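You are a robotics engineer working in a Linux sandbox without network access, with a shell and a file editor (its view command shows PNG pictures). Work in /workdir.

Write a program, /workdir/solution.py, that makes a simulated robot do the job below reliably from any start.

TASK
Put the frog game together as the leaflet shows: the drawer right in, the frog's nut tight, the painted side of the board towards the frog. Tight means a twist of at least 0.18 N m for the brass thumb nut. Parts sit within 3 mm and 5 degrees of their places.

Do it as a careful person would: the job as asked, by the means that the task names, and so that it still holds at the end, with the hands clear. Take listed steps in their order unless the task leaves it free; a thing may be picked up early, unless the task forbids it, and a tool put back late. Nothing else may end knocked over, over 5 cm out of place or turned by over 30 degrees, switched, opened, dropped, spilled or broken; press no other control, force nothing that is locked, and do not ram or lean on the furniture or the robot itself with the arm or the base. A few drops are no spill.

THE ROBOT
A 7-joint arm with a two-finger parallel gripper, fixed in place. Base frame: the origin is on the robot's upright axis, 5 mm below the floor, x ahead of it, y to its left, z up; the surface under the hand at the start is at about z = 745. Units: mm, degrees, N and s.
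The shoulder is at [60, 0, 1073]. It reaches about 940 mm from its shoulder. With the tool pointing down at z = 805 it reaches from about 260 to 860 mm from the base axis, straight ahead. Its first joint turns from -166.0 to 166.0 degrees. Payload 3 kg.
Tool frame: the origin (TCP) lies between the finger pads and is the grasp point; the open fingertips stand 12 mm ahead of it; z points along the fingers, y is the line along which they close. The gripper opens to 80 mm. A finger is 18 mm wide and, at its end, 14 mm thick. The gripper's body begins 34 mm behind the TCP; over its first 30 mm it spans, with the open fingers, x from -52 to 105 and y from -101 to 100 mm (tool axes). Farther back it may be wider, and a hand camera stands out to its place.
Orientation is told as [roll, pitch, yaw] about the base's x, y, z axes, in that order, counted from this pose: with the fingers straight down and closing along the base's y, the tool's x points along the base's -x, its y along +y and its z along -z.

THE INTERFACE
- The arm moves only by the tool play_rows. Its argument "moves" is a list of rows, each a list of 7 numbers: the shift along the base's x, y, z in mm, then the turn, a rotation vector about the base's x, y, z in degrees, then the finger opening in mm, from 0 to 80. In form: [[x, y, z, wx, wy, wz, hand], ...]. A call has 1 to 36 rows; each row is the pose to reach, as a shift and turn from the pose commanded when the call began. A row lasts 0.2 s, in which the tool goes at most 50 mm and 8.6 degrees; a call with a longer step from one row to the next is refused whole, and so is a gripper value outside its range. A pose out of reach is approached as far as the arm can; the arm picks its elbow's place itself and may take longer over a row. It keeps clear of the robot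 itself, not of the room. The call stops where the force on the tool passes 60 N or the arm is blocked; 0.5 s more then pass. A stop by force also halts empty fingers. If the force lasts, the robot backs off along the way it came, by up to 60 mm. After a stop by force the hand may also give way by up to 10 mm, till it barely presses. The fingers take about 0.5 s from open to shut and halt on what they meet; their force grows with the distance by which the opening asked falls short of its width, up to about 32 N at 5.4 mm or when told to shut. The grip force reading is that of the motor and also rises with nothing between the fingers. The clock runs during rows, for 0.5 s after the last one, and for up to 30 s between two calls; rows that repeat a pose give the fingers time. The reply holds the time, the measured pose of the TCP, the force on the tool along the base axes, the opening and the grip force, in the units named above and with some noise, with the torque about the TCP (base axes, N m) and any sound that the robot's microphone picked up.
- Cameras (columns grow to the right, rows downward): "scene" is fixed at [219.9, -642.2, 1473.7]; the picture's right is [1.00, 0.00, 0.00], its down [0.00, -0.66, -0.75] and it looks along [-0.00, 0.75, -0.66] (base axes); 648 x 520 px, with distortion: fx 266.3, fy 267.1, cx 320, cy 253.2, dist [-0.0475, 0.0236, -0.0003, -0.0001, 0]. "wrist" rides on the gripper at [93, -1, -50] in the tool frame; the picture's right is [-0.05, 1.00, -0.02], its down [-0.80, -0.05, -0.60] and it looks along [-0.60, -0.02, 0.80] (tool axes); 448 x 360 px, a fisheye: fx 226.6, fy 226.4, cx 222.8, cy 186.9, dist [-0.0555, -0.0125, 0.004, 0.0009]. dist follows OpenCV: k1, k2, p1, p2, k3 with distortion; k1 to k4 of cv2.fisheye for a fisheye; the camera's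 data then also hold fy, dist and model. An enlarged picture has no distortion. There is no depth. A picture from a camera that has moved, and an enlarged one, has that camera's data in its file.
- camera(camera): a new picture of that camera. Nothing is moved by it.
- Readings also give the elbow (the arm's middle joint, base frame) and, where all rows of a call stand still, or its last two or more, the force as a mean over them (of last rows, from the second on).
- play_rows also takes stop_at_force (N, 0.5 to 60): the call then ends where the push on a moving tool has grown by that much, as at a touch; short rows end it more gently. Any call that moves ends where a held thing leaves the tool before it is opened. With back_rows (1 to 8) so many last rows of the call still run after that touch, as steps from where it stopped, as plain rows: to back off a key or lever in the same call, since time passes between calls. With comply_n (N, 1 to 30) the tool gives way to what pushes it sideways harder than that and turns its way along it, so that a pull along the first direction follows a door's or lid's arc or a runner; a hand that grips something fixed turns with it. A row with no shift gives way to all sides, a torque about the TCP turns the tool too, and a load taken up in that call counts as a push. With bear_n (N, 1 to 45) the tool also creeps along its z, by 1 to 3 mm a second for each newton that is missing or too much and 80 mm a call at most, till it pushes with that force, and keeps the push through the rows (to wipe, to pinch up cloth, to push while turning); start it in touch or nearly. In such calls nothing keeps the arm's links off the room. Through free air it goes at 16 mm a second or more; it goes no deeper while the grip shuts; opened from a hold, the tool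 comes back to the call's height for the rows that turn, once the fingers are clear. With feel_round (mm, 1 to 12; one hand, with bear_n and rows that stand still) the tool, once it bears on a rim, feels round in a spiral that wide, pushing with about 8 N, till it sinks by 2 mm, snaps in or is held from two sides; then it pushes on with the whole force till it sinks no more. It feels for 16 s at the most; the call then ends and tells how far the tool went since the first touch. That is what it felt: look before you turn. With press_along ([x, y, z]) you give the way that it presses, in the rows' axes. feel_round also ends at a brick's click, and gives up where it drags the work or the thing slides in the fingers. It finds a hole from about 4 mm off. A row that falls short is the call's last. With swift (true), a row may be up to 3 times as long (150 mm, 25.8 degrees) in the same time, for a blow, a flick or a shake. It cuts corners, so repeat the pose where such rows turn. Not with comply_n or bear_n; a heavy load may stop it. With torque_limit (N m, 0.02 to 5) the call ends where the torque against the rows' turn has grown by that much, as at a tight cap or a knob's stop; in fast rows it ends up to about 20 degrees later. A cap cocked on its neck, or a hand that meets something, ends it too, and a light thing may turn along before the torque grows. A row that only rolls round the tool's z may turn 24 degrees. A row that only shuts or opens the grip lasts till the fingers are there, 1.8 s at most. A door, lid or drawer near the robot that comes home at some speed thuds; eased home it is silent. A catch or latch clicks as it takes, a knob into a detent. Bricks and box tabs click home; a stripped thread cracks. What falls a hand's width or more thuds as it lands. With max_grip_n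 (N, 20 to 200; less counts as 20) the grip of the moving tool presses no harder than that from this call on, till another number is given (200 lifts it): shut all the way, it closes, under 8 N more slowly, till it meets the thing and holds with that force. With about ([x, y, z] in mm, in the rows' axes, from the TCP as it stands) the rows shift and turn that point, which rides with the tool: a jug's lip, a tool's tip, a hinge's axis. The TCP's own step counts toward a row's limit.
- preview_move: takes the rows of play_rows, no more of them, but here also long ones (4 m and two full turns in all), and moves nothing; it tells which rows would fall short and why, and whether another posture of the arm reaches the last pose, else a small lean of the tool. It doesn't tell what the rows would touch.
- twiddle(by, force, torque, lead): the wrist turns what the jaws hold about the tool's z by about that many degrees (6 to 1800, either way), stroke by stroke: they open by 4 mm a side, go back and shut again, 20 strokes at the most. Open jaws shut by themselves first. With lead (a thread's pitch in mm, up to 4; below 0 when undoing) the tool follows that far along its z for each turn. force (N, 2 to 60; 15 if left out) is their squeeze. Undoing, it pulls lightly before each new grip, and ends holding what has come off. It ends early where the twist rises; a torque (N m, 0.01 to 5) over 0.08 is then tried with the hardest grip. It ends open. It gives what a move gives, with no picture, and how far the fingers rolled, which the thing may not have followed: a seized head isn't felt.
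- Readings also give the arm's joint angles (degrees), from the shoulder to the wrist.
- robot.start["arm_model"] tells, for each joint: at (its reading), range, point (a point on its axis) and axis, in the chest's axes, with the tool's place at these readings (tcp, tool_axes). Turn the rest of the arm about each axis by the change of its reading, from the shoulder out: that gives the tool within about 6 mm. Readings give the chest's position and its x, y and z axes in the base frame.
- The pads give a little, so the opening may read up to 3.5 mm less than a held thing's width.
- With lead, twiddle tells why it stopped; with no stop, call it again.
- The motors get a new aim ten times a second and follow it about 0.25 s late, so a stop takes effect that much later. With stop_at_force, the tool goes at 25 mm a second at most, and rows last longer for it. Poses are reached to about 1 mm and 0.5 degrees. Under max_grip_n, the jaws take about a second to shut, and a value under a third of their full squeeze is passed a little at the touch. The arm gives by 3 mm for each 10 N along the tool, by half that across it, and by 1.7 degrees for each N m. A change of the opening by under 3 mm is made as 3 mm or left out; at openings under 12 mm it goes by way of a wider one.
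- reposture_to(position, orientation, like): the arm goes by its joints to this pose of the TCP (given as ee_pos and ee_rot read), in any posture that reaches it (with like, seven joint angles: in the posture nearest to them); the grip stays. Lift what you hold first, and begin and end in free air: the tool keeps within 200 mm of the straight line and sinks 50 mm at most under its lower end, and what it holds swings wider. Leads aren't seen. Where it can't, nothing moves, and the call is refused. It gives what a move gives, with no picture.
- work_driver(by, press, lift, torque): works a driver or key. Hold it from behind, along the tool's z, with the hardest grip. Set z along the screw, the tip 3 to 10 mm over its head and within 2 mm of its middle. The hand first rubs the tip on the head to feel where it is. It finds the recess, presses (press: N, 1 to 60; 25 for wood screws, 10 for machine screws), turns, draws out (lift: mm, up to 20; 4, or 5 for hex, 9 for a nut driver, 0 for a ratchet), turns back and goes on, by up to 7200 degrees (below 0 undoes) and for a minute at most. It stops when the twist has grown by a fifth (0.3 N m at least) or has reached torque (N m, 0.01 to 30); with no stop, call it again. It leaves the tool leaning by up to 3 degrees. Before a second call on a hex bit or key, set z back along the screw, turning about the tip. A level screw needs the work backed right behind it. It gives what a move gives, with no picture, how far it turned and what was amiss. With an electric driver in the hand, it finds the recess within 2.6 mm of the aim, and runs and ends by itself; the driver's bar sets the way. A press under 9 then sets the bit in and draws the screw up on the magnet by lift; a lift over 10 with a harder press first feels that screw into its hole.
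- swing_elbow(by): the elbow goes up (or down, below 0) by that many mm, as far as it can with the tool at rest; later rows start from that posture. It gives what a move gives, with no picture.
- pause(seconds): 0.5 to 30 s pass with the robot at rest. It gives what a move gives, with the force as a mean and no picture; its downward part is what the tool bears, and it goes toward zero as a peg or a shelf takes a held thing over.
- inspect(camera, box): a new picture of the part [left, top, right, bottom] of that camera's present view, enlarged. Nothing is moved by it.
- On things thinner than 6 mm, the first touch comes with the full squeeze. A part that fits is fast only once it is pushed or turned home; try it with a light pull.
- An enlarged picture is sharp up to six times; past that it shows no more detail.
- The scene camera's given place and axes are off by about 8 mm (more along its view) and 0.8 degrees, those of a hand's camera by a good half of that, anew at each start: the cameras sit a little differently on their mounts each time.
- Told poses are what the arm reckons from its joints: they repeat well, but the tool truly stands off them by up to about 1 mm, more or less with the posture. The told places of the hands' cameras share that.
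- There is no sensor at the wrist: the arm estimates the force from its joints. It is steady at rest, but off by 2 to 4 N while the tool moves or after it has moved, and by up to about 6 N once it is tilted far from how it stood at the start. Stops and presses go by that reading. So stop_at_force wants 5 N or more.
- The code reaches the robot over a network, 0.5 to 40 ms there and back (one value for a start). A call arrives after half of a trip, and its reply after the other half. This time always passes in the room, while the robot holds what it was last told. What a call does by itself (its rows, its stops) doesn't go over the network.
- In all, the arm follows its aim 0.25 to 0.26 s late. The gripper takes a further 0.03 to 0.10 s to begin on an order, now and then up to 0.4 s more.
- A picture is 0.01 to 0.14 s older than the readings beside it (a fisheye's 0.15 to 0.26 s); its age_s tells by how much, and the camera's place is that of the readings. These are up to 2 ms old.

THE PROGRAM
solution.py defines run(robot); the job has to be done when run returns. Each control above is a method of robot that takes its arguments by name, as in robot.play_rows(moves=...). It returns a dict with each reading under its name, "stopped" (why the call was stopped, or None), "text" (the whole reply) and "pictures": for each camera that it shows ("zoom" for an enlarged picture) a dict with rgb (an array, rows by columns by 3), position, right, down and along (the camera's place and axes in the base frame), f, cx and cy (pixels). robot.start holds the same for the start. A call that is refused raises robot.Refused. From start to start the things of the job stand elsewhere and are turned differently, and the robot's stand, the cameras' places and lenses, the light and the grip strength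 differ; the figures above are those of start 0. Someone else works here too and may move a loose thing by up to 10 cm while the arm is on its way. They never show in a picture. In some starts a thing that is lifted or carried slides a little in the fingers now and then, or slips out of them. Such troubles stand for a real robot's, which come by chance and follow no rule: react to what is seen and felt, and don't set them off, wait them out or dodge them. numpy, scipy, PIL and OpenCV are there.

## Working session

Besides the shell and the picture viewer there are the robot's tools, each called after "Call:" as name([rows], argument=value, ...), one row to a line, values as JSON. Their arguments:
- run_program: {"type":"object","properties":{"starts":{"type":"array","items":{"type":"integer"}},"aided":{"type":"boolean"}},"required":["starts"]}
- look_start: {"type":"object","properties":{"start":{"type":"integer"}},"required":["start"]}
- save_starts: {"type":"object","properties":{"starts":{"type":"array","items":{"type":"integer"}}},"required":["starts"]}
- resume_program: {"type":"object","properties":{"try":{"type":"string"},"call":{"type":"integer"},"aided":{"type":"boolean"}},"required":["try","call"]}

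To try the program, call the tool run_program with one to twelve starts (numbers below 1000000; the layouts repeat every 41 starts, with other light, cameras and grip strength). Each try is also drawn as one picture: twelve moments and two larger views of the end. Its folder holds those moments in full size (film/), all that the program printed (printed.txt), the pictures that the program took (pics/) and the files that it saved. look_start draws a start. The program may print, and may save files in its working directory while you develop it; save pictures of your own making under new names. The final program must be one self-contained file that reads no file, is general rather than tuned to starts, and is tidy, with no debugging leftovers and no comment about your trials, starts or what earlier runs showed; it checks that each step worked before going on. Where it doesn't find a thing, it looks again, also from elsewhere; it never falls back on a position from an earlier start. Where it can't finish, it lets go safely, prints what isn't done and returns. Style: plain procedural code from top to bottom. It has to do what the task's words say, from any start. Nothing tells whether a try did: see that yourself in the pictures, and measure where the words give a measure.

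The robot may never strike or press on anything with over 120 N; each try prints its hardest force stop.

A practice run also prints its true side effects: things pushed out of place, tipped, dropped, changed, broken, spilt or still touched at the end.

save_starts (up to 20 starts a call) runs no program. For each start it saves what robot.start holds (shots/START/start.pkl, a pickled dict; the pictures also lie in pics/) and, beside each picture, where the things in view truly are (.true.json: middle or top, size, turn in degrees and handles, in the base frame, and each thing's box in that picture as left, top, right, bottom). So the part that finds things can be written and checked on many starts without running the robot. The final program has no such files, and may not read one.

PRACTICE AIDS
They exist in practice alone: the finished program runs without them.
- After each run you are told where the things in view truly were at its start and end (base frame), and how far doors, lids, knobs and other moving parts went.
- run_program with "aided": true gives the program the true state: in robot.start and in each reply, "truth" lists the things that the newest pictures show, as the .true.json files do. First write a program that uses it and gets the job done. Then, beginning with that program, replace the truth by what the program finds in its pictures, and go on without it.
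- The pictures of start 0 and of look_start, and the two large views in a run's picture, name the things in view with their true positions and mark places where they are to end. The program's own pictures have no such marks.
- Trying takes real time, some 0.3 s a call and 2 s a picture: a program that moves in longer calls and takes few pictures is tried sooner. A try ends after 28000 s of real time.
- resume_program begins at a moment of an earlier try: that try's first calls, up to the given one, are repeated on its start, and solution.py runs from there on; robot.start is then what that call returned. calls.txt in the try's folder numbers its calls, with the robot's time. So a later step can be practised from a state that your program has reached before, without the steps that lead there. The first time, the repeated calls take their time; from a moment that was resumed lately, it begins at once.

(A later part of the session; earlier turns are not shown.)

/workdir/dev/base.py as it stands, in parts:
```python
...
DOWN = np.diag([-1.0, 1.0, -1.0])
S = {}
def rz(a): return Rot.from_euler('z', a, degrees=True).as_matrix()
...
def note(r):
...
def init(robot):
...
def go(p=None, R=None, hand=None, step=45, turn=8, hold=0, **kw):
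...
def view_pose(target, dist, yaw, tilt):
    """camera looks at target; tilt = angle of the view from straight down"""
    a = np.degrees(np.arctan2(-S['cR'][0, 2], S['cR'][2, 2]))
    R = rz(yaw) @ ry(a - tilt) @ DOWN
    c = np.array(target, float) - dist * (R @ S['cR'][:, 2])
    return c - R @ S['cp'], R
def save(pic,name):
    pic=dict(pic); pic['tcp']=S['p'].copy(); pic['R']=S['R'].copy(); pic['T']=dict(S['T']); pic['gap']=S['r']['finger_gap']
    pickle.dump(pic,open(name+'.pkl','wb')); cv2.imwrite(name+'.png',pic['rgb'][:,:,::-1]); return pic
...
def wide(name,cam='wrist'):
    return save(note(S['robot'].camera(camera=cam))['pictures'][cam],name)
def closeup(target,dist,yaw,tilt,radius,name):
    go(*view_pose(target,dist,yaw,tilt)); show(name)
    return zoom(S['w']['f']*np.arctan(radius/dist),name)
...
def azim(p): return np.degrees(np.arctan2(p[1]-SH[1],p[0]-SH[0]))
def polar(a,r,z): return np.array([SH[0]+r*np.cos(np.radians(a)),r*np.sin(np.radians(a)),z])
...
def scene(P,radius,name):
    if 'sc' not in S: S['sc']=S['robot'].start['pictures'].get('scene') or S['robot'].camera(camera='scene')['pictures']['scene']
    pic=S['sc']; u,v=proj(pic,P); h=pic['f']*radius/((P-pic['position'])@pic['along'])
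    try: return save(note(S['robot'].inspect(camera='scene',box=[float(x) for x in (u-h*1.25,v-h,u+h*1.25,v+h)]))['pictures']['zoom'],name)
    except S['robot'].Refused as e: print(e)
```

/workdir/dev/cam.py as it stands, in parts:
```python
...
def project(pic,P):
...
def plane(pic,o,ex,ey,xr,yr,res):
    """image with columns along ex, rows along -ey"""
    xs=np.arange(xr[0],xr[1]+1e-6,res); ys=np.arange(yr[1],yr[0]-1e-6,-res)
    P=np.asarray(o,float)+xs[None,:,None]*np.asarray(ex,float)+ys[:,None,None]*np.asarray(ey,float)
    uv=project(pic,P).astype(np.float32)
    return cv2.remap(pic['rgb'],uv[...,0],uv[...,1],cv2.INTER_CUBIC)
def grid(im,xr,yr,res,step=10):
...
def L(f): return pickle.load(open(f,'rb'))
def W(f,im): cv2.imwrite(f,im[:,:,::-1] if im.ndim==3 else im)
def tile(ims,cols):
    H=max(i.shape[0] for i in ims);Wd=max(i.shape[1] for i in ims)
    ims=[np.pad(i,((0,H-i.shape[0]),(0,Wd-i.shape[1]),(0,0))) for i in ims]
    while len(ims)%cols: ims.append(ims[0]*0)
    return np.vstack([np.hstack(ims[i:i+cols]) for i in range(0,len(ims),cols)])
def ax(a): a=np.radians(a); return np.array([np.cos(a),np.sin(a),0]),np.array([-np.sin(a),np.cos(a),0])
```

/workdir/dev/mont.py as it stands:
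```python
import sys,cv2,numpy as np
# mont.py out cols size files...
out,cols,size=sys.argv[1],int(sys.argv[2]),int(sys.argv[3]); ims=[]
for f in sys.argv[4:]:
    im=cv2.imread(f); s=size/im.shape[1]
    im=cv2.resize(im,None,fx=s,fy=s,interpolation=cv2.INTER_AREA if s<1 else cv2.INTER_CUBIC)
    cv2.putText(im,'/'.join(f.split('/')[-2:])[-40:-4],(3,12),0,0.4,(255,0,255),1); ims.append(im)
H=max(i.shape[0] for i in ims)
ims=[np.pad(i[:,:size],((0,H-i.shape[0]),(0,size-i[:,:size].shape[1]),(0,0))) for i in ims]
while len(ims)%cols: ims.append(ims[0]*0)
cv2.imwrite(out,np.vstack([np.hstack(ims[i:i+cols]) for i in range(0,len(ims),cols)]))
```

View /tmp/a.png

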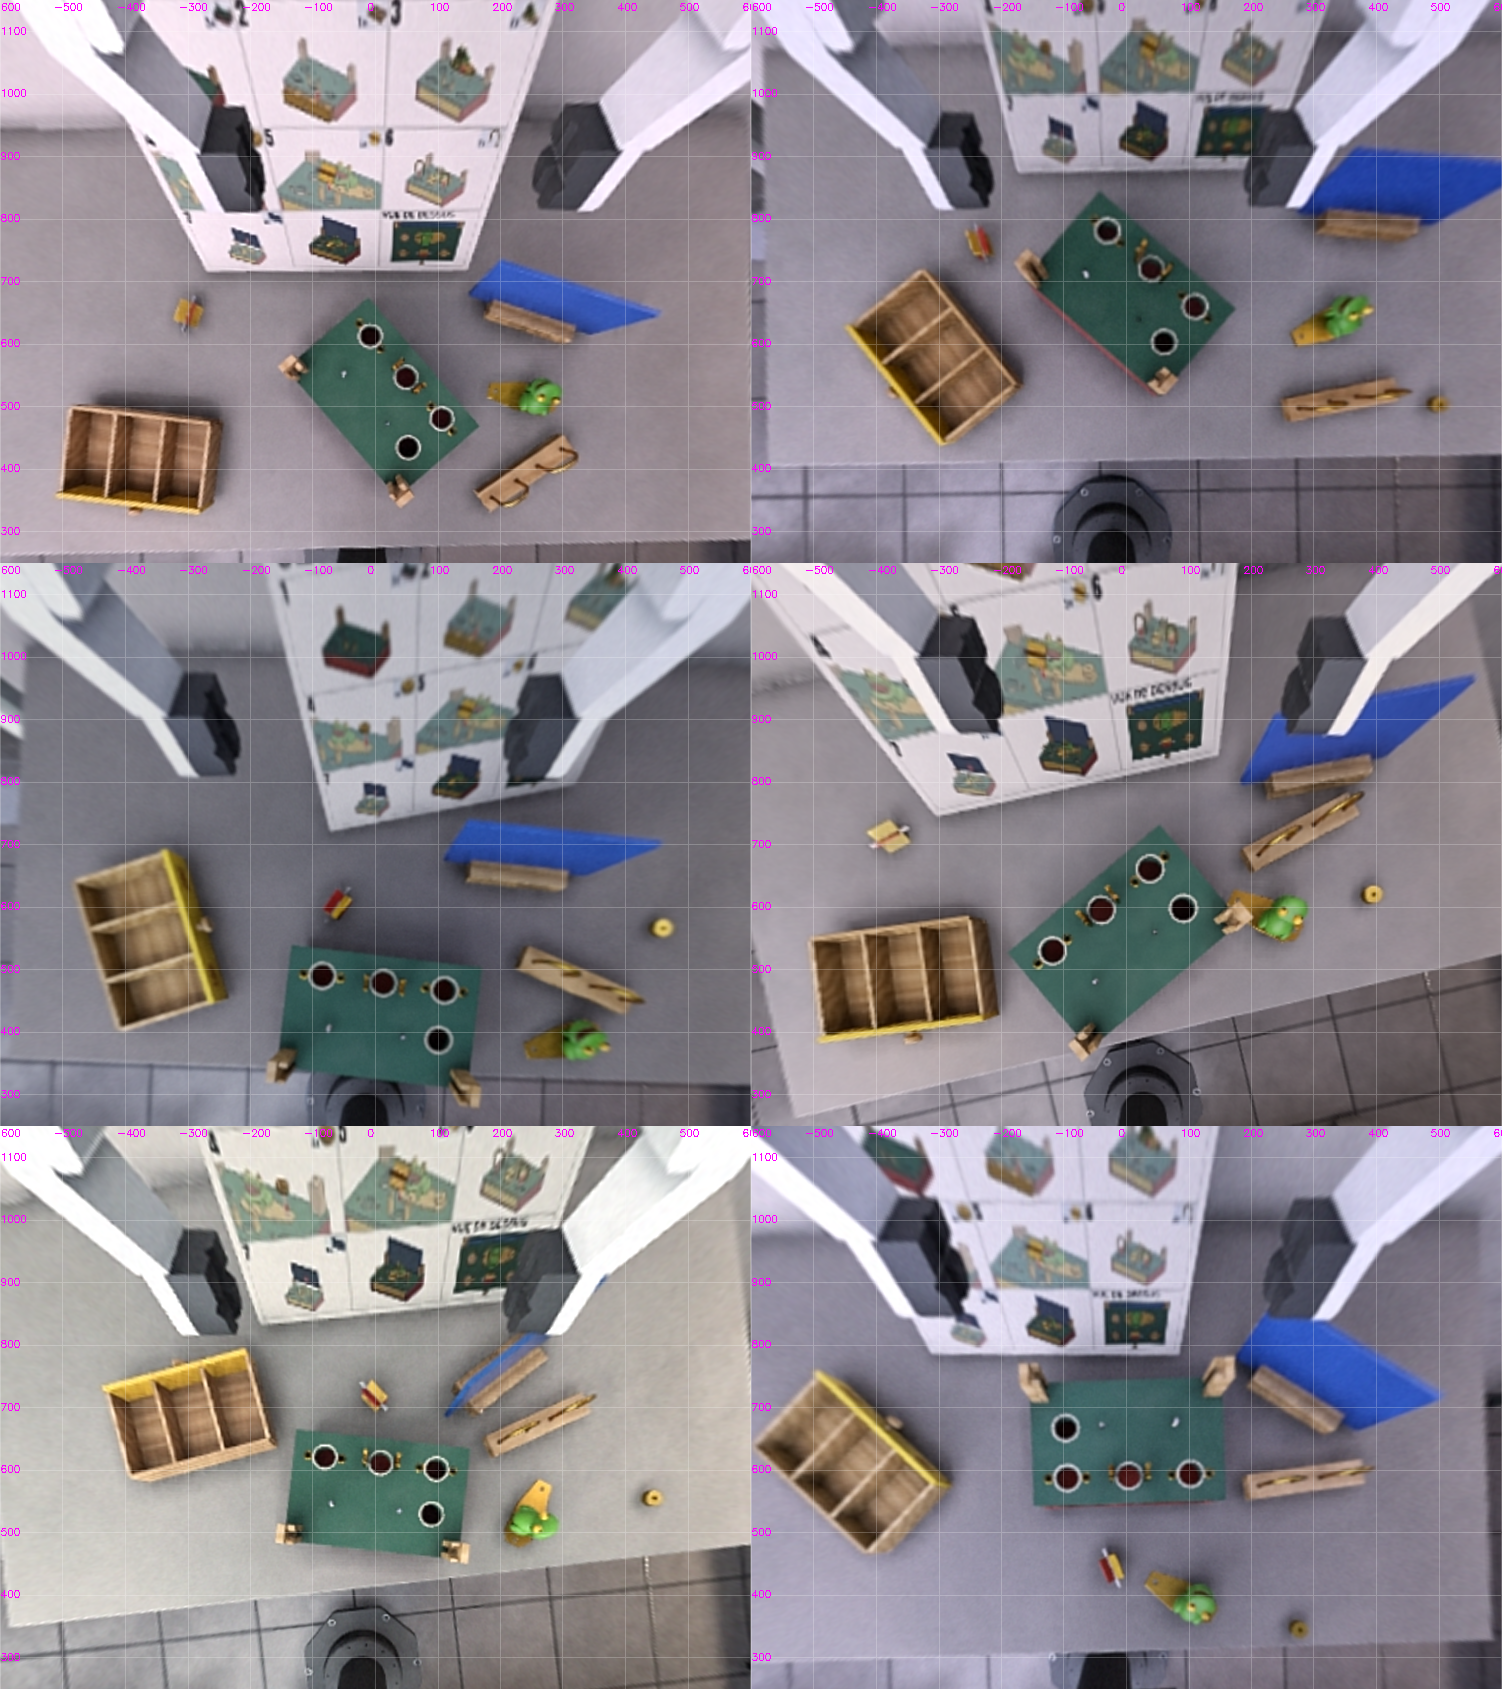

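```bash
cd /workdir; cat > dev/meas.py <<'E'
import sys; sys.path.insert(0,'/workdir/dev')
from cam import *
from scipy.optimize import least_squares
from scipy.ndimage import map_coordinates
from scipy.spatial.transform import Rotation as Rot
def fix(p,c):
    q=dict(p); R=p['R']; D=Rot.from_rotvec(R@c[3:6],degrees=True).as_matrix()
    q['position']=p['position']+R@c[:3]
    for k in('right','down','along'): q[k]=D@p[k]
    return q
def ring(p,c,r,span=6,score=None):
    im=p['rgb'].astype(float); w=im.min(2) if score is None else score(im)
    c=np.array(c,float)
    for sp in (span,span,3,2.2):
        a=np.linspace(0,2*np.pi,72,endpoint=False); t=np.linspace(-sp,sp,41)
        P=c+(r+t)[None,:,None]*np.stack([np.cos(a),np.sin(a),0*a],1)[:,None]
        uv=project(p,P); v=map_coordinates(w,[uv[...,1],uv[...,0]],order=1)
        v=np.maximum(v-(v.max(1)*.6+v.min(1)*.4)[:,None],0); rr=r+(v*t).sum(1)/(v.sum(1)+1e-9)
        xy=np.stack([rr*np.cos(a),rr*np.sin(a)],1)
        s=least_squares(lambda q:np.hypot(*(xy-q[:2]).T)-q[2],[0,0,r],loss='cauchy',f_scale=.2).x
        c[:2]+=s[:2]; r=s[2]
    return c,r
E
cat > /tmp/t.py <<'E'
import sys; sys.path.insert(0,'/workdir/dev')
from meas import *
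k=263/250; ex,ey=ax(-39); ims=[]
for n in('case_top','case_front','case_side'):
    p=L(f'runs/006_start1/{n}.pkl')
    ims.append(grid(plane(p,[606,215,747+68*k],ex*k,ey*k,(-150,150),(-100,110),.6),(-150,150),(-100,110),.6,20))
W('/tmp/a.png',tile(ims,3))
E
python3 /tmp/t.py
```

```text
(no output)
```

View /tmp/a.png

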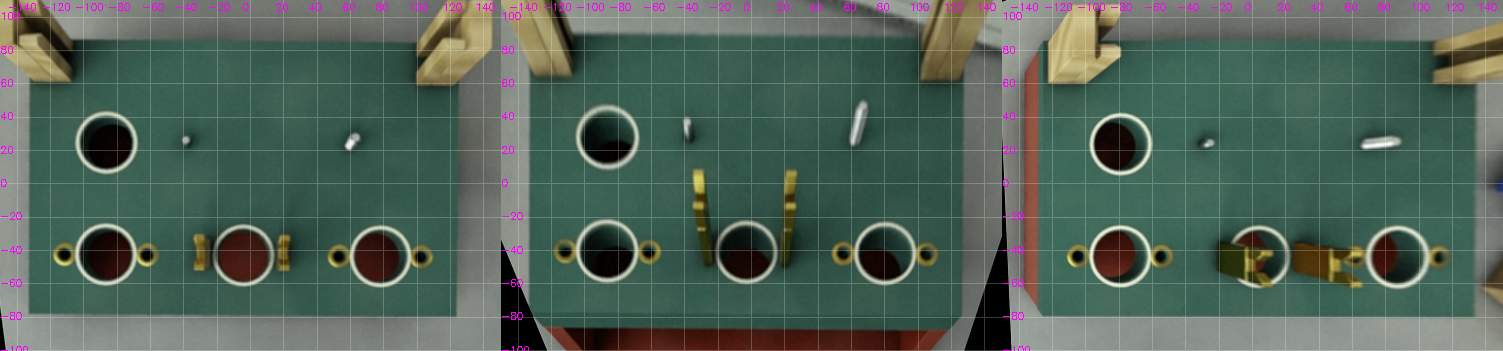

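```bash
cd /workdir; sed -i 's/go(\*view_pose(target,dist,yaw,tilt)); show(name)/go(*view_pose(target,dist,yaw,tilt),hold=2)/' dev/base.py; cat > dev/e4.py <<'E'
def run(robot):
    init(robot); T=S['T']
    c=np.array(T['frog game case']['centre']); k=263/250; c[2]=747
    C=lambda x,y,z: c+rz(-39)@np.array([x,y,z])*k
    for i,(y,t,d) in enumerate(((-60,30,300),(20,10,330),(51,50,300),(120,30,300),(200,30,260))):
        closeup(C(0,0,65),d,y,t,150,f'c{i}')
    go(None,rz(120)@DOWN)
    closeup(C(0,-42,85),200,141,50,40,'fork_s')
    closeup(C(-110,68,95),230,141,50,40,'post_s')
    closeup(C(-110,68,119),200,51,5,30,'post_t')
    closeup(C(-110,68,95),230,51,55,40,'post_f')
    closeup(C(15,24,70),230,51,50,60,'stud_f')
    closeup(C(0,-42,85),200,51,55,40,'fork_f')
    closeup(C(-100,-80,30),260,51,60,50,'open_l')
    closeup(C(100,-80,30),260,51,60,50,'open_r')
    go(S['p']+[0,0,150])
    d=np.array(T['scoring drawer']['centre'])
    for i,(y,t) in enumerate(((33,10),(-40,40),(123,40),(33,45))):
        closeup(d,330,y,t,150,f'd{i}')
    w=np.array(T['paddle wheel']['centre'])
    for i,(y,t) in enumerate(((64,40),(-26,35),(20,10))):
        closeup(w,230,y,t,50,f'w{i}')
    go(S['p']+[-50,-50,150])
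    f=np.array(T['green frog']['centre'])
    go(f+[0,0,280])
    for i,(y,t) in enumerate(((-21,55),(-21,5),(69,45),(-111,45))):
        closeup(f,260,y,t,75,f'f{i}')
    n=np.array(T['brass thumb nut']['centre'])
    closeup(n,240,-21,10,30,'n0');closeup(n,240,50,50,30,'n1')
    h=np.mean([t['centre'] for t in T['hoops']],0)
    closeup(h,280,12,55,105,'h0');closeup(h,280,12,15,105,'h1')
    b=np.array(T['painted back board']['centre'])
    closeup(b,300,52,55,140,'b0');closeup(b,330,10,25,140,'b1')
E
cat dev/base.py dev/e4.py > solution.py
```

```text
(no output)
```

Call:
run_program(starts=[1], aided=true)

```text
start 1: the program ran to its end; ended at 84 s after 64 calls; force stops 0; side effects: none; picture: runs/009_start1/film.png
truly, at the start (base frame, mm): frog game case middle [606.0, 215.0, 810.0], turned -39.0 degrees; scoring drawer middle [369.0, 476.0, 771.0], turned -147.0 degrees; green frog middle [650.0, -142.0, 778.0], turned -111.0 degrees; paddle wheel middle [714.0, 508.0, 761.0], turned -116.0 degrees; painted back board middle [867.0, -2.0, 817.0], turned 142.0 degrees; brass hoop middle [755.0, -29.0, 788.0], turned 102.0 degrees; brass hoop middle [774.0, -122.0, 788.0], turned 102.0 degrees; brass thumb nut middle [746.0, -188.0, 755.0], turned 3.0 degrees
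truly, at the end (base frame, mm): frog game case middle [606.0, 215.0, 810.0], turned -39.0 degrees; scoring drawer middle [369.0, 476.0, 771.0], turned -147.0 degrees; green frog middle [650.0, -142.0, 778.0], turned -111.0 degrees; painted back board middle [867.0, -2.0, 817.0], turned 142.0 degrees; brass hoop middle [755.0, -29.0, 788.0], turned 102.0 degrees; brass hoop middle [774.0, -122.0, 788.0], turned 102.0 degrees; brass thumb nut middle [746.0, -188.0, 755.0], turned 3.0 degrees; drilled block middle [764.0, -75.0, 757.0], turned -78.0 degrees; grooved block middle [867.0, -2.0, 761.0], turned -38.0 degrees
```

```bash
cd /workdir; cat > /tmp/t.py <<'E'
import sys; sys.path.insert(0,'/workdir/dev')
from meas import *
np.set_printoptions(precision=2,suppress=True,linewidth=150)
M=np.array([[-80,-42,0],[80,-42,0],[-80,24,0],[0,-42,0.]])
pics=[L(f'runs/009_start1/c{i}.pkl') for i in range(5)]
x=np.array([606,215,747+72,-39,1.052,0,0,0,0,0,0,24.])
def Wd(x):
    m=M.copy(); m[2,1]=x[11]
    return x[:3]+x[4]*Rot.from_euler('z',x[3],degrees=True).apply(m)
for it in range(3):
    obs=[]
    for p in pics:
        q=fix(p,x[5:11]); rs=[ring(q,c,17*x[4],9 if it==0 else 3) for c in Wd(x)]
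        obs.append(project(q,[r[0] for r in rs]))
    f=lambda x:np.concatenate([(project(fix(p,x[5:11]),Wd(x))-o).ravel()/.3 for p,o in zip(pics,obs)]+[x[5:8]/5,x[8:11]/.5])
    r=least_squares(f,x,loss='soft_l1'); x=r.x; print(x,x[4]*250,np.array([r[1] for r in rs])/x[4])
print((r.fun[:-6]*.3).reshape(5,-1)); print(np.sqrt(np.diag(np.linalg.inv(r.jac.T@r.jac))))
for p in pics: print(p['R'].T@(p['position']-p['tcp']),p['R'].T@p['along']*100,p['f'],p['cx'],p['cy'])
np.save('dev/cal1.npy',x)
E
python3 /tmp/t.py
```

```text
[603.73 213.23 820.88 -40.26   1.07  -1.87   1.51   3.07   0.31   0.52   0.91  22.85] 266.5222196837043 [16.9  17.44 17.38  9.51]
[603.7  213.19 820.95 -40.31   1.06  -2.22   1.51   3.83   0.27   0.51   0.98  22.96] 265.6737301246185 [16.91 16.9  16.94 16.85]
[603.7  213.19 820.95 -40.3    1.06  -2.22   1.51   3.82   0.27   0.51   0.98  22.96] 265.67559737987074 [16.84 16.85 16.87 16.8 ]
[[-0.32 -1.28 -0.36 -0.24 -0.19 -1.27 -0.42 -0.74]
 [ 0.06  0.32 -0.03  0.13  0.08  0.39 -0.03  0.23]
 [-0.31  0.06  0.1   0.88 -0.19  0.13  0.11  0.47]
 [ 0.12 -0.12  0.04 -0.31  0.17 -0.12  0.11 -0.17]
 [ 0.24  0.04  0.05  0.08  0.34  0.01  0.21  0.01]]
[0.09 0.1  0.44 0.33 0.01 1.43 0.84 2.36 0.12 0.13 0.32 0.19]
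[ 91.42   4.84 -50.62] [-50.94   0.88  86.05] 410.0 223.8 223.8
[ 92.18   4.69 -50.86] [-50.94   1.05  86.06] 457.9 223.8 223.8
[ 92.06   4.58 -51.06] [-51.02   0.98  86.  ] 410.0 223.8 223.8
[ 92.42   4.52 -50.97] [-51.06   0.94  85.98] 410.0 223.8 223.8
[ 92.26   4.58 -50.87] [-50.94   0.87  86.05] 345.6 223.8 223.8
```

```bash
cd /workdir; cat > dev/e5.py <<'E'
def sh(t=''):
    r=S['r']; print(t,r['time_s'],r['ee_pos'],r['ee_rot'],r['wrist_force'],r['wrist_torque'],r['finger_gap'],r['grasp_force'])
def run(robot):
    init(robot); T=S['T']
    c=np.array(T['frog game case']['centre']); k=263/250; c[2]=747
    C=lambda x,y,z: c+rz(-39)@np.array([x,y,z])*k
    go([550,200,1000],rz(51)@DOWN); sh()
    for i in range(3): note(robot.pause(seconds=.5)); sh('p')
    print(S['r']['text'])
    for i in range(2): note(robot.play_rows(moves=[[0,0,0,0,0,0,80]])); sh('0')
    for i in range(3): note(robot.play_rows(moves=[[0.3,0.3,0.3,0,0,0.2,80]])); sh('.3')
    for i in range(3): note(robot.play_rows(moves=[[-0.3,-0.3,-0.3,0,0,-0.2,80]])); sh('-.3')
    go(C(0,-44,160));go(C(0,-44,160));
    go(C(0,-44,88),step=15); sh()
    go(hand=0); sh()
    go(S['p']+[0,0,10],step=3,hold=3); sh()
    go(S['p']+[0,0,30],step=5,hold=3); sh()
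    scene(c+[0,0,60],150,'lift')
    go(S['p']+[0,0,-38],step=5,hold=3); sh()
    go(S['p']+[-20,-20,0],rz(90)@DOWN,step=5,turn=3,hold=3); sh()
    go(hand=80);go(S['p']+[0,0,80])
E
cat dev/base.py dev/e5.py > solution.py
```

```text
(no output)
```

Call:
run_program(starts=[1], aided=true)

```text
start 1: the program ran to its end; ended at 31 s after 23 calls; force stops 0; side effects: none; picture: runs/010_start1/film.png
truly, at the start (base frame, mm): frog game case middle [606.0, 215.0, 810.0], turned -39.0 degrees; scoring drawer middle [369.0, 476.0, 771.0], turned -147.0 degrees; green frog middle [650.0, -142.0, 778.0], turned -111.0 degrees; paddle wheel middle [714.0, 508.0, 761.0], turned -116.0 degrees; painted back board middle [867.0, -2.0, 817.0], turned 142.0 degrees; brass hoop middle [755.0, -29.0, 788.0], turned 102.0 degrees; brass hoop middle [774.0, -122.0, 788.0], turned 102.0 degrees; brass thumb nut middle [746.0, -188.0, 755.0], turned 3.0 degrees
truly, at the end (base frame, mm): frog game case middle [566.0, 198.0, 810.0], turned -9.0 degrees; scoring drawer middle [369.0, 476.0, 771.0], turned -147.0 degrees; green frog middle [650.0, -142.0, 778.0], turned -111.0 degrees; paddle wheel middle [714.0, 508.0, 761.0], turned -116.0 degrees; painted back board middle [867.0, -2.0, 817.0], turned 142.0 degrees; brass hoop middle [755.0, -29.0, 788.0], turned 102.0 degrees; brass hoop middle [774.0, -122.0, 788.0], turned 102.0 degrees; brass thumb nut middle [746.0, -188.0, 755.0], turned 3.0 degrees; drilled block middle [764.0, -75.0, 757.0], turned -78.0 degrees; grooved block middle [867.0, -2.0, 761.0], turned -38.0 degrees; leaflet middle [920.0, 314.0, 876.0], turned -56.0 degrees
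 2.7 [549.5, 200.2, 1000.4] [0.1, 0.1, 50.9] [-1.6, -0.2, -0.1] [-0.01, -0.12, 0.01] 80.0 0.0
p 3.8 [549.5, 200.2, 1000.5] [0.1, 0.1, 50.9] [-1.5, -0.2, -0.1] [-0.01, -0.12, 0.02] 80.0 0.0
p 4.8 [549.5, 200.2, 1000.5] [0.1, 0.1, 50.9] [-1.5, -0.2, -0.1] [-0.02, -0.13, 0.02] 80.0 0.2
p 5.8 [549.5, 200.2, 1000.5] [0.1, 0.1, 50.9] [-1.5, -0.2, 0.0] [-0.02, -0.12, 0.02] 80.0 0.1
time_s: 5.8
ee_pos: [549.5, 200.2, 1000.5]
ee_rot: [0.1, 0.1, 50.9]
wrist_force: [-1.5, -0.2, 0.0]
mean force: [-1.52, -0.19, -0.05]
wrist_torque: [-0.02, -0.12, 0.02]
finger_gap: 80.0
grasp_force: 0.1
joint angles: [39.5, 1.8, -17.3, 127.5, 0.7, 51.0, -29.2]
elbow: [144.0, 37.1, 1386.1]
chest position: [-0.1, -0.1, 1073.0]
chest axes: [[1.0, 0.0, 0.0], [0.0, 1.0, 0.0], [0.0, 0.0, 1.0]]
0 7.3 [549.5, 200.2, 1000.5] [0.1, 0.1, 50.9] [-1.5, -0.3, -0.1] [-0.02, -0.12, 0.01] 80.0 0.0
0 8.1 [549.5, 200.2, 1000.5] [0.1, 0.1, 50.9] [-1.5, -0.3, -0.1] [-0.01, -0.12, 0.01] 80.0 0.0
.3 8.8 [550.1, 200.9, 1000.0] [0.1, 0.1, 50.9] [-2.4, -0.9, 0.0] [0.0, -0.27, 0.04] 80.0 0.1
.3 9.6 [549.8, 200.6, 1000.2] [0.1, 0.1, 51.4] [-1.9, -0.8, 0.6] [0.05, -0.23, 0.04] 80.0 0.0
.3 10.3 [550.7, 201.3, 1001.5] [0.1, 0.1, 51.4] [-2.4, -1.2, -0.1] [0.11, -0.33, 0.04] 80.0 0.0
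-.3 11.1 [550.7, 201.2, 1001.4] [0.1, 0.1, 51.4] [-2.4, -1.2, -0.1] [0.11, -0.33, 0.04] 80.0 0.1
-.3 11.8 [550.1, 200.5, 1000.3] [0.1, 0.1, 51.4] [-1.4, -0.4, 0.2] [0.02, -0.14, 0.09] 80.0 0.0
-.3 12.6 [550.1, 200.5, 1000.3] [0.1, 0.1, 50.9] [-1.6, -0.1, 0.3] [-0.04, -0.14, 0.05] 80.0 0.0
 16.2 [577.4, 178.7, 839.5] [0.1, 0.1, 50.9] [-1.3, -1.5, 0.8] [0.17, -0.09, 0.17] 80.0 0.0
 17.7 [576.6, 178.7, 839.2] [0.1, 0.2, 50.9] [-3.5, -0.6, 1.7] [0.45, 0.14, 0.25] 51.6 32.5
 19.6 [577.1, 178.5, 847.3] [0.0, 0.0, 51.1] [-3.3, -3.9, -5.1] [1.04, 0.47, 0.27] 51.6 32.2
 22.0 [577.7, 178.3, 877.1] [0.0, 0.2, 51.0] [-0.2, -1.0, -8.0] [0.21, 0.51, 0.08] 51.6 33.2
 24.8 [577.5, 178.1, 840.7] [0.0, -0.3, 51.0] [1.4, -6.3, -5.6] [-0.01, -0.28, -0.25] 51.6 33.0
 28.8 [558.2, 158.3, 839.2] [0.3, 0.2, 89.6] [2.2, 0.7, -7.1] [0.18, 0.54, -0.35] 53.4 32.9
```

View /workdir/runs/010_start1/lift.png

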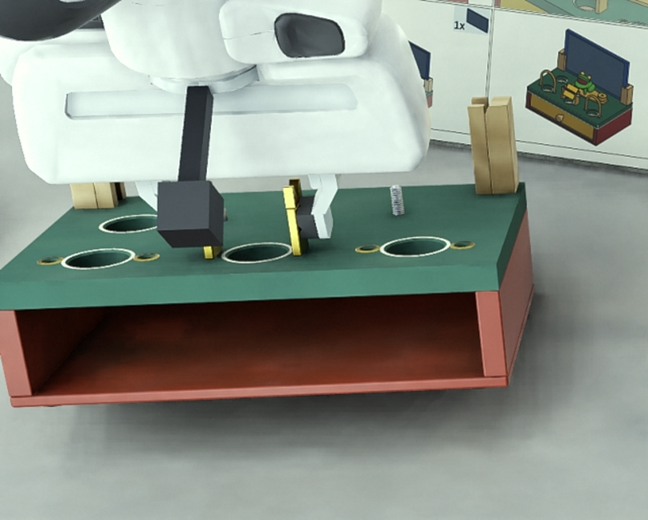

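```bash
cd /workdir; cat > /tmp/t2.py <<'E'
import sys,glob; sys.path.insert(0,'/workdir/dev')
from meas import *
np.set_printoptions(precision=2,suppress=True,linewidth=150)
for f in sorted(glob.glob('runs/009_start1/*.pkl'))[:22]:
    p=L(f);print(f[-12:-4],p['R'].T@(p['position']-p['tcp']),p['R'].T@p['along']*100,p['R'].T@p['right']*100,p['age_s'])
E
python3 /tmp/t2.py; R=runs/009_start1; python3 dev/mont.py /tmp/a.png 4 390 $R/{fork_s,fork_f,post_s,post_t,post_f,stud_f,open_l,open_r}.png
```

```text
tart1/b0 [ 91.98   4.73 -50.79] [-50.99   0.85  86.02] [ 4.35 99.9   1.58] 0.177
tart1/b1 [ 91.93   4.73 -50.99] [-50.94   0.85  86.05] [ 4.34 99.9   1.57] 0.183
tart1/c0 [ 91.42   4.84 -50.62] [-50.94   0.88  86.05] [ 4.32 99.9   1.53] 0.173
tart1/c1 [ 92.18   4.69 -50.86] [-50.94   1.05  86.06] [ 4.31 99.9   1.34] 0.168
tart1/c2 [ 92.06   4.58 -51.06] [-51.02   0.98  86.  ] [ 4.3  99.9   1.41] 0.191
tart1/c3 [ 92.42   4.52 -50.97] [-51.06   0.94  85.98] [ 4.23 99.9   1.4 ] 0.188
tart1/c4 [ 92.26   4.58 -50.87] [-50.94   0.87  86.05] [ 4.24 99.9   1.5 ] 0.174
tart1/d0 [ 91.98   4.76 -50.99] [-50.92   1.    86.07] [ 4.35 99.9   1.4 ] 0.181
tart1/d1 [ 92.04   4.62 -50.83] [-50.92   0.81  86.06] [ 4.27 99.9   1.6 ] 0.178
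tart1/d2 [ 92.31   4.47 -50.75] [-51.07   0.91  85.98] [ 4.25 99.9   1.47] 0.188
tart1/d3 [ 92.22   4.62 -50.91] [-50.94   0.9   86.04] [ 4.29 99.9   1.5 ] 0.182
tart1/f0 [ 92.1   4.7 -51. ] [-50.85   0.96  86.1 ] [ 4.35 99.9   1.46] 0.162
tart1/f1 [ 92.2    4.77 -50.94] [-50.96   1.11  86.03] [ 4.36 99.9   1.29] 0.191
tart1/f2 [ 91.94   4.43 -50.85] [-50.98   0.97  86.02] [ 4.25 99.91  1.4 ] 0.175
tart1/f3 [ 92.02   4.78 -51.  ] [-50.95   0.76  86.04] [ 4.36 99.9   1.69] 0.185
1/fork_f [ 92.     4.4  -51.01] [-51.01   1.01  86.  ] [ 4.31 99.9   1.38] 0.161
1/fork_s [ 92.19   4.62 -50.81] [-51.03   0.8   86.  ] [ 4.34 99.9   1.64] 0.17
tart1/h0 [ 92.04   4.51 -50.6 ] [-50.9    0.84  86.07] [ 4.33 99.9   1.57] 0.184
tart1/h1 [ 92.02   4.51 -50.7 ] [-50.9    0.84  86.07] [ 4.33 99.9   1.58] 0.18
tart1/n0 [ 92.06   4.6  -50.71] [-50.89   0.82  86.08] [ 4.32 99.89  1.61] 0.171
tart1/n1 [ 92.04   4.51 -50.6 ] [-50.9    0.84  86.07] [ 4.33 99.9   1.58] 0.177
1/open_l [ 91.92   4.82 -50.78] [-50.91   0.82  86.07] [ 4.25 99.89  1.56] 0.186
```

View /tmp/a.png

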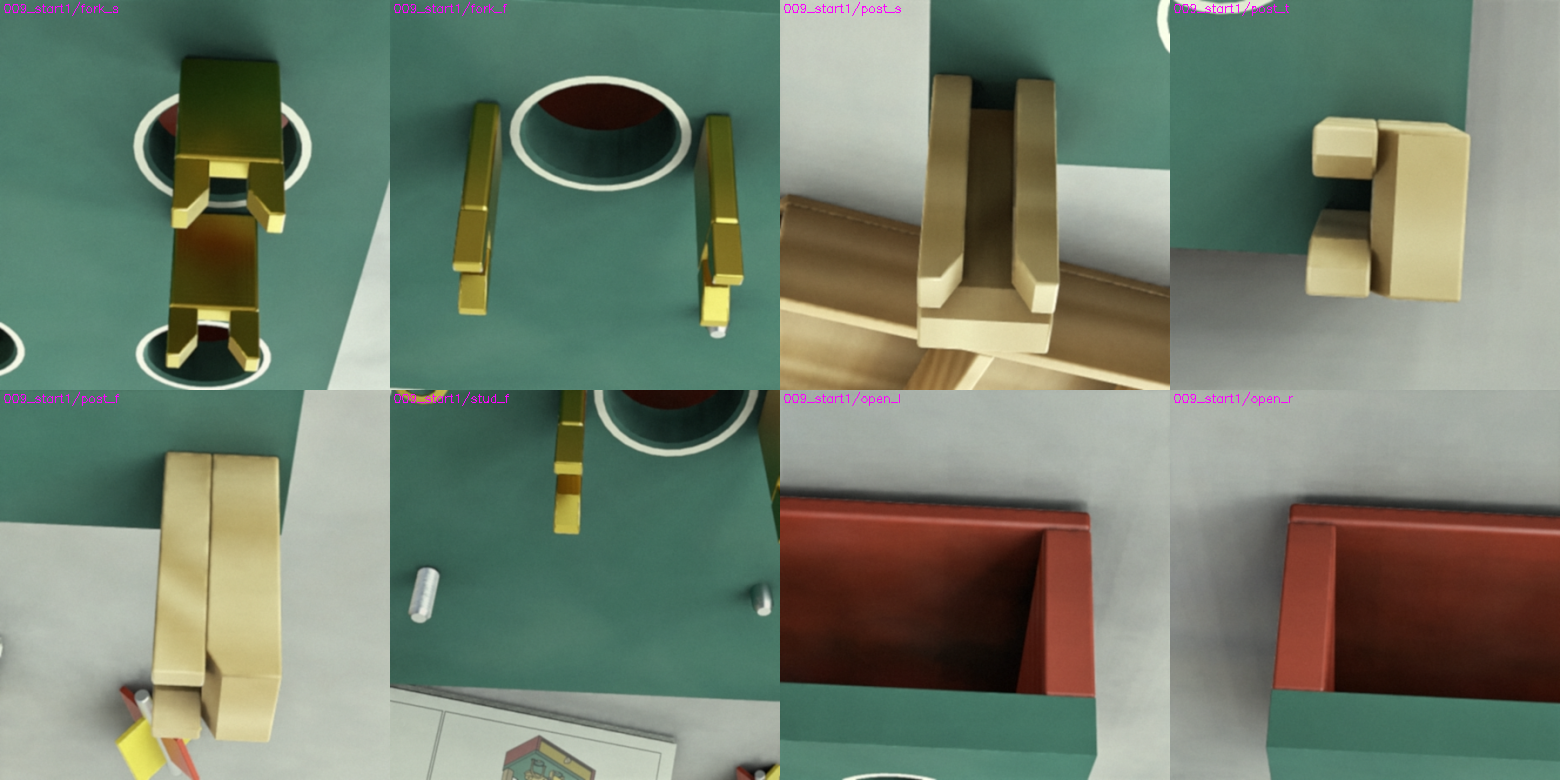

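```bash
cd /workdir; cat > /tmp/t.py <<'E'
import sys; sys.path.insert(0,'/workdir/dev')
from meas import *
np.set_printoptions(precision=2,suppress=True,linewidth=150)
M=np.array([[-80,-44,0],[80,-44,0],[-80,22,0],[0,-44,0.]])
names=[f'c{i}' for i in range(5)]+['fork_f','d1','b1']
pics=[L(f'runs/009_start1/{n}.pkl') for n in names]
x=np.array([606,215,747+73,-39,1.052,0,0,0,0,0,0,22.,80,-44])
def Wd(x):
    m=M.copy(); m[:,1]=x[13];m[2,1]=x[11]; m[:,0]*=x[12]/80
    return x[:3]+x[4]*Rot.from_euler('z',x[3],degrees=True).apply(m)
for it in range(3):
    obs=[]
    for p in pics:
        q=fix(p,x[5:11]); ok=np.all(np.abs(project(q,Wd(x))-224)<200,1)&((Wd(x)-q['position'])@q['along']>50)
        rs=[ring(q,c,17*x[4],9 if it==0 else 3) for c in Wd(x)]
        obs.append((project(q,[r[0] for r in rs]),ok))
    f=lambda x:np.concatenate([(project(fix(p,x[5:11]),Wd(x))-o)[ok].ravel()/.3 for p,(o,ok) in zip(pics,obs)]+[x[5:8]/5,x[8:11]/.5,[(x[3]+39)/.3,(x[4]-1.052)/.001,(x[1]-215)/.3,(x[0]-606)/.3]])
    r=least_squares(f,x,loss='soft_l1'); x=r.x; print(x,x[4]*250,[o[1].sum() for o in obs])
print((r.fun*.3)); print(np.sqrt(np.diag(np.linalg.inv(r.jac.T@r.jac))))
np.save('dev/cal1.npy',x)
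k=x[4]; ex,ey=ax(x[3]); ex*=k; ey*=k; ez=np.array([0,0,k]); o=x[:3]
P=lambda n:fix(L(f'runs/009_start1/{n}.pkl'),x[5:11])
def G(n,o,a,b,xr,yr,res,st=10): return grid(plane(P(n),o,a,b,xr,yr,res),xr,yr,res,st)
W('/tmp/a.png',G('c1',o,ex,ey,(-140,140),(-90,95),.2))
E
python3 /tmp/t.py
```

```text
[605.42 215.33 820.92 -40.01   1.05  -2.23   0.29   4.59   0.19   0.43   0.66  20.59  80.65 -44.9 ] 263.0000000899769 [np.int64(4), np.int64(4), np.int64(4), np.int64(4), np.int64(4), np.int64(1), np.int64(0), np.int64(0)]
[605.42 215.34 820.91 -40.     1.05  -2.22   0.27   4.59   0.19   0.43   0.65  20.6   80.66 -44.9 ] 262.9999999975047 [np.int64(4), np.int64(4), np.int64(4), np.int64(4), np.int64(4), np.int64(1), np.int64(0), np.int64(0)]
[605.42 215.34 820.91 -40.     1.05  -2.22   0.27   4.59   0.19   0.43   0.65  20.6   80.66 -44.9 ] 262.99999999780243 [np.int64(4), np.int64(4), np.int64(4), np.int64(4), np.int64(4), np.int64(1), np.int64(0), np.int64(0)]
[-0.34 -1.41 -0.32 -0.44 -0.06 -1.45 -0.38 -0.86 -0.01  0.24 -0.14  0.24 -0.02  0.23 -0.07  0.21 -0.1   0.23  0.25  0.87 -0.08  0.18  0.3   0.55
  0.04 -0.2   0.07 -0.17  0.12 -0.16  0.09 -0.1   0.3   0.05  0.18  0.03  0.34  0.08  0.3  -0.02 -0.1  -0.04 -0.13  0.02  0.28  0.11  0.26  0.39
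 -1.   -0.    0.34 -0.58]
[0.43 0.5  0.4  0.31 0.   1.54 0.55 2.45 0.08 0.11 0.29 0.67 0.77 0.76]
```

View /tmp/a.png

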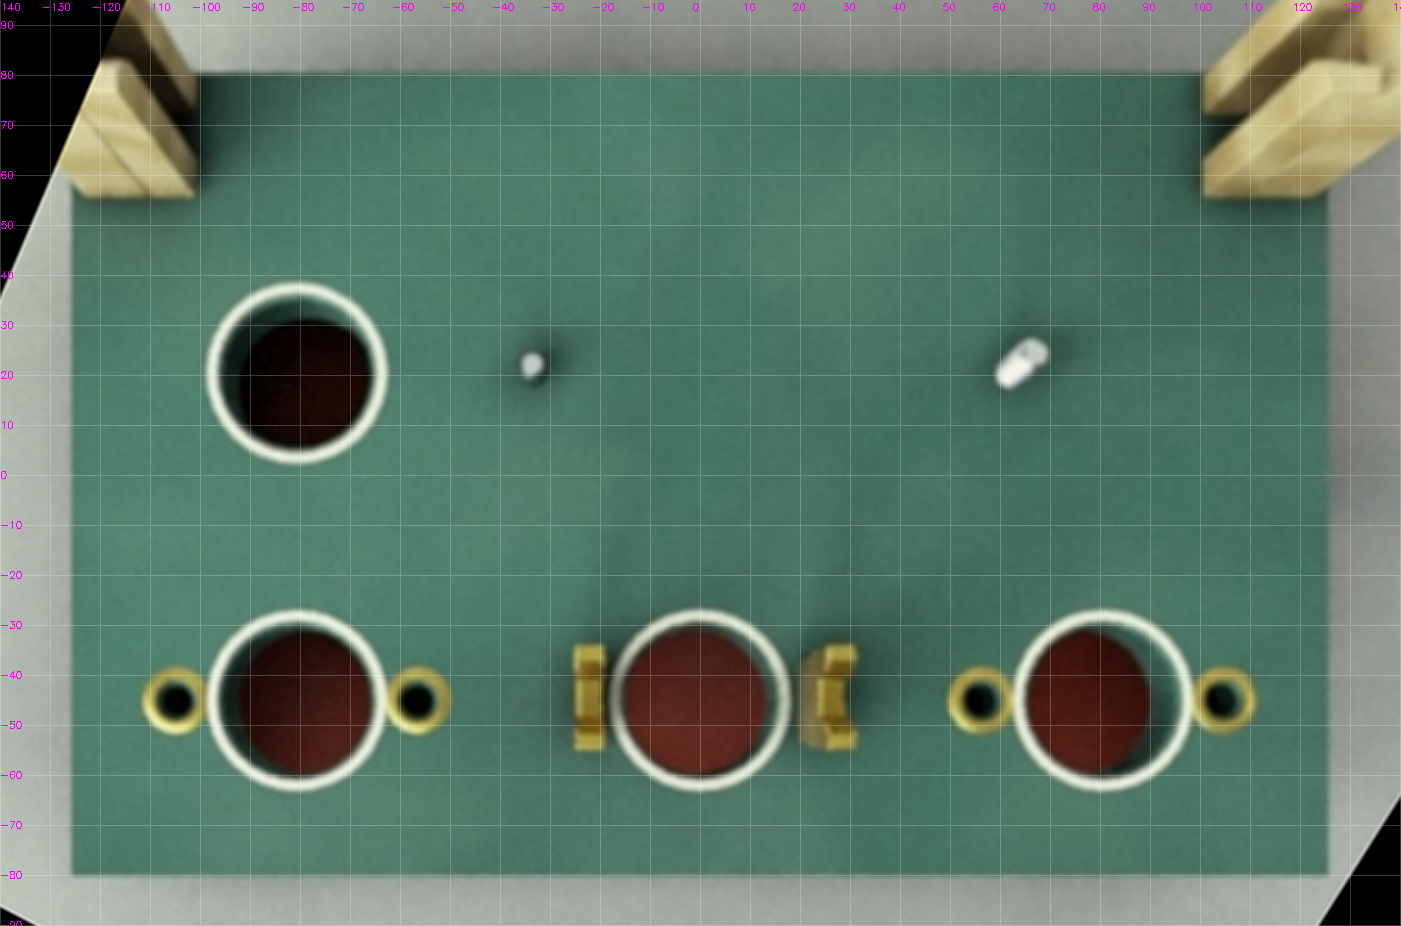

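```bash
cd /workdir; cat >> dev/base.py <<'E'
def fish(Pt):
    """tool-frame points -> wrist pixel"""
    d=(np.asarray(Pt,float)-S['cp'])@S['cR']; r=np.hypot(d[:,0],d[:,1])+1e-9; t=np.arctan2(r,d[:,2]); w=S['w']; k=w['dist']
    s=t*(1+k[0]*t**2+k[1]*t**4+k[2]*t**6+k[3]*t**8)/r
    return np.stack([w['cx']+w['f']*d[:,0]*s,w['cy']+w['fy']*d[:,1]*s],1)
def zoom_tool(Pt,name):
    uv=fish(Pt); lo=np.maximum(uv.min(0),0); hi=np.minimum(uv.max(0),[448,360])
    r=note(S['robot'].inspect(camera='wrist',box=[float(v) for v in (*lo,*hi)]))
    r['pictures']['zoom']['box']=(lo,hi)
    return save(r['pictures']['zoom'],name)
def zoom_on(P,name): return zoom_tool((np.asarray(P)-S['p'])@S['R'],name)
def cube(x,y,z): return np.array([[a,b,c] for a in x for b in y for c in z],float)
E
cat > dev/e6.py <<'E'
def run(robot):
    init(robot); T=S['T']; t=T['frog game case']
    go([*S['p'][:2],1150])
    a0=azim(t['centre']); k=t['size'][0]/250; c=np.array([*t['centre'][:2],t['foot_top_z'][0]+70*k])
    for i,a in enumerate((-32,0,32)):
        go(*view_pose(polar(a0+a,640,740),500,a0+a,14),hold=2)
        wide(f'sv{i}')
        if i==0: zoom_tool(cube((-10,10),(-58,-37),(-12,14)),'fl');zoom_tool(cube((-10,10),(58,37),(-12,14)),'fr')
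        zoom_tool(cube((-10,10),(-58,58),(-12,14)),f'fb{i}')
    D=c+cube((-125,125),(-80,80),(0,))@rz(t['yaw']).T*k
    for i,(y,tl,d) in enumerate(((0,15,340),(-75,35,250),(0,45,230),(85,35,250))):
        go(*view_pose(c,d,a0+y,tl),hold=2); zoom_on(D,f'c{i}')
E
cat dev/base.py dev/e6.py > solution.py
```

```text
(no output)
```

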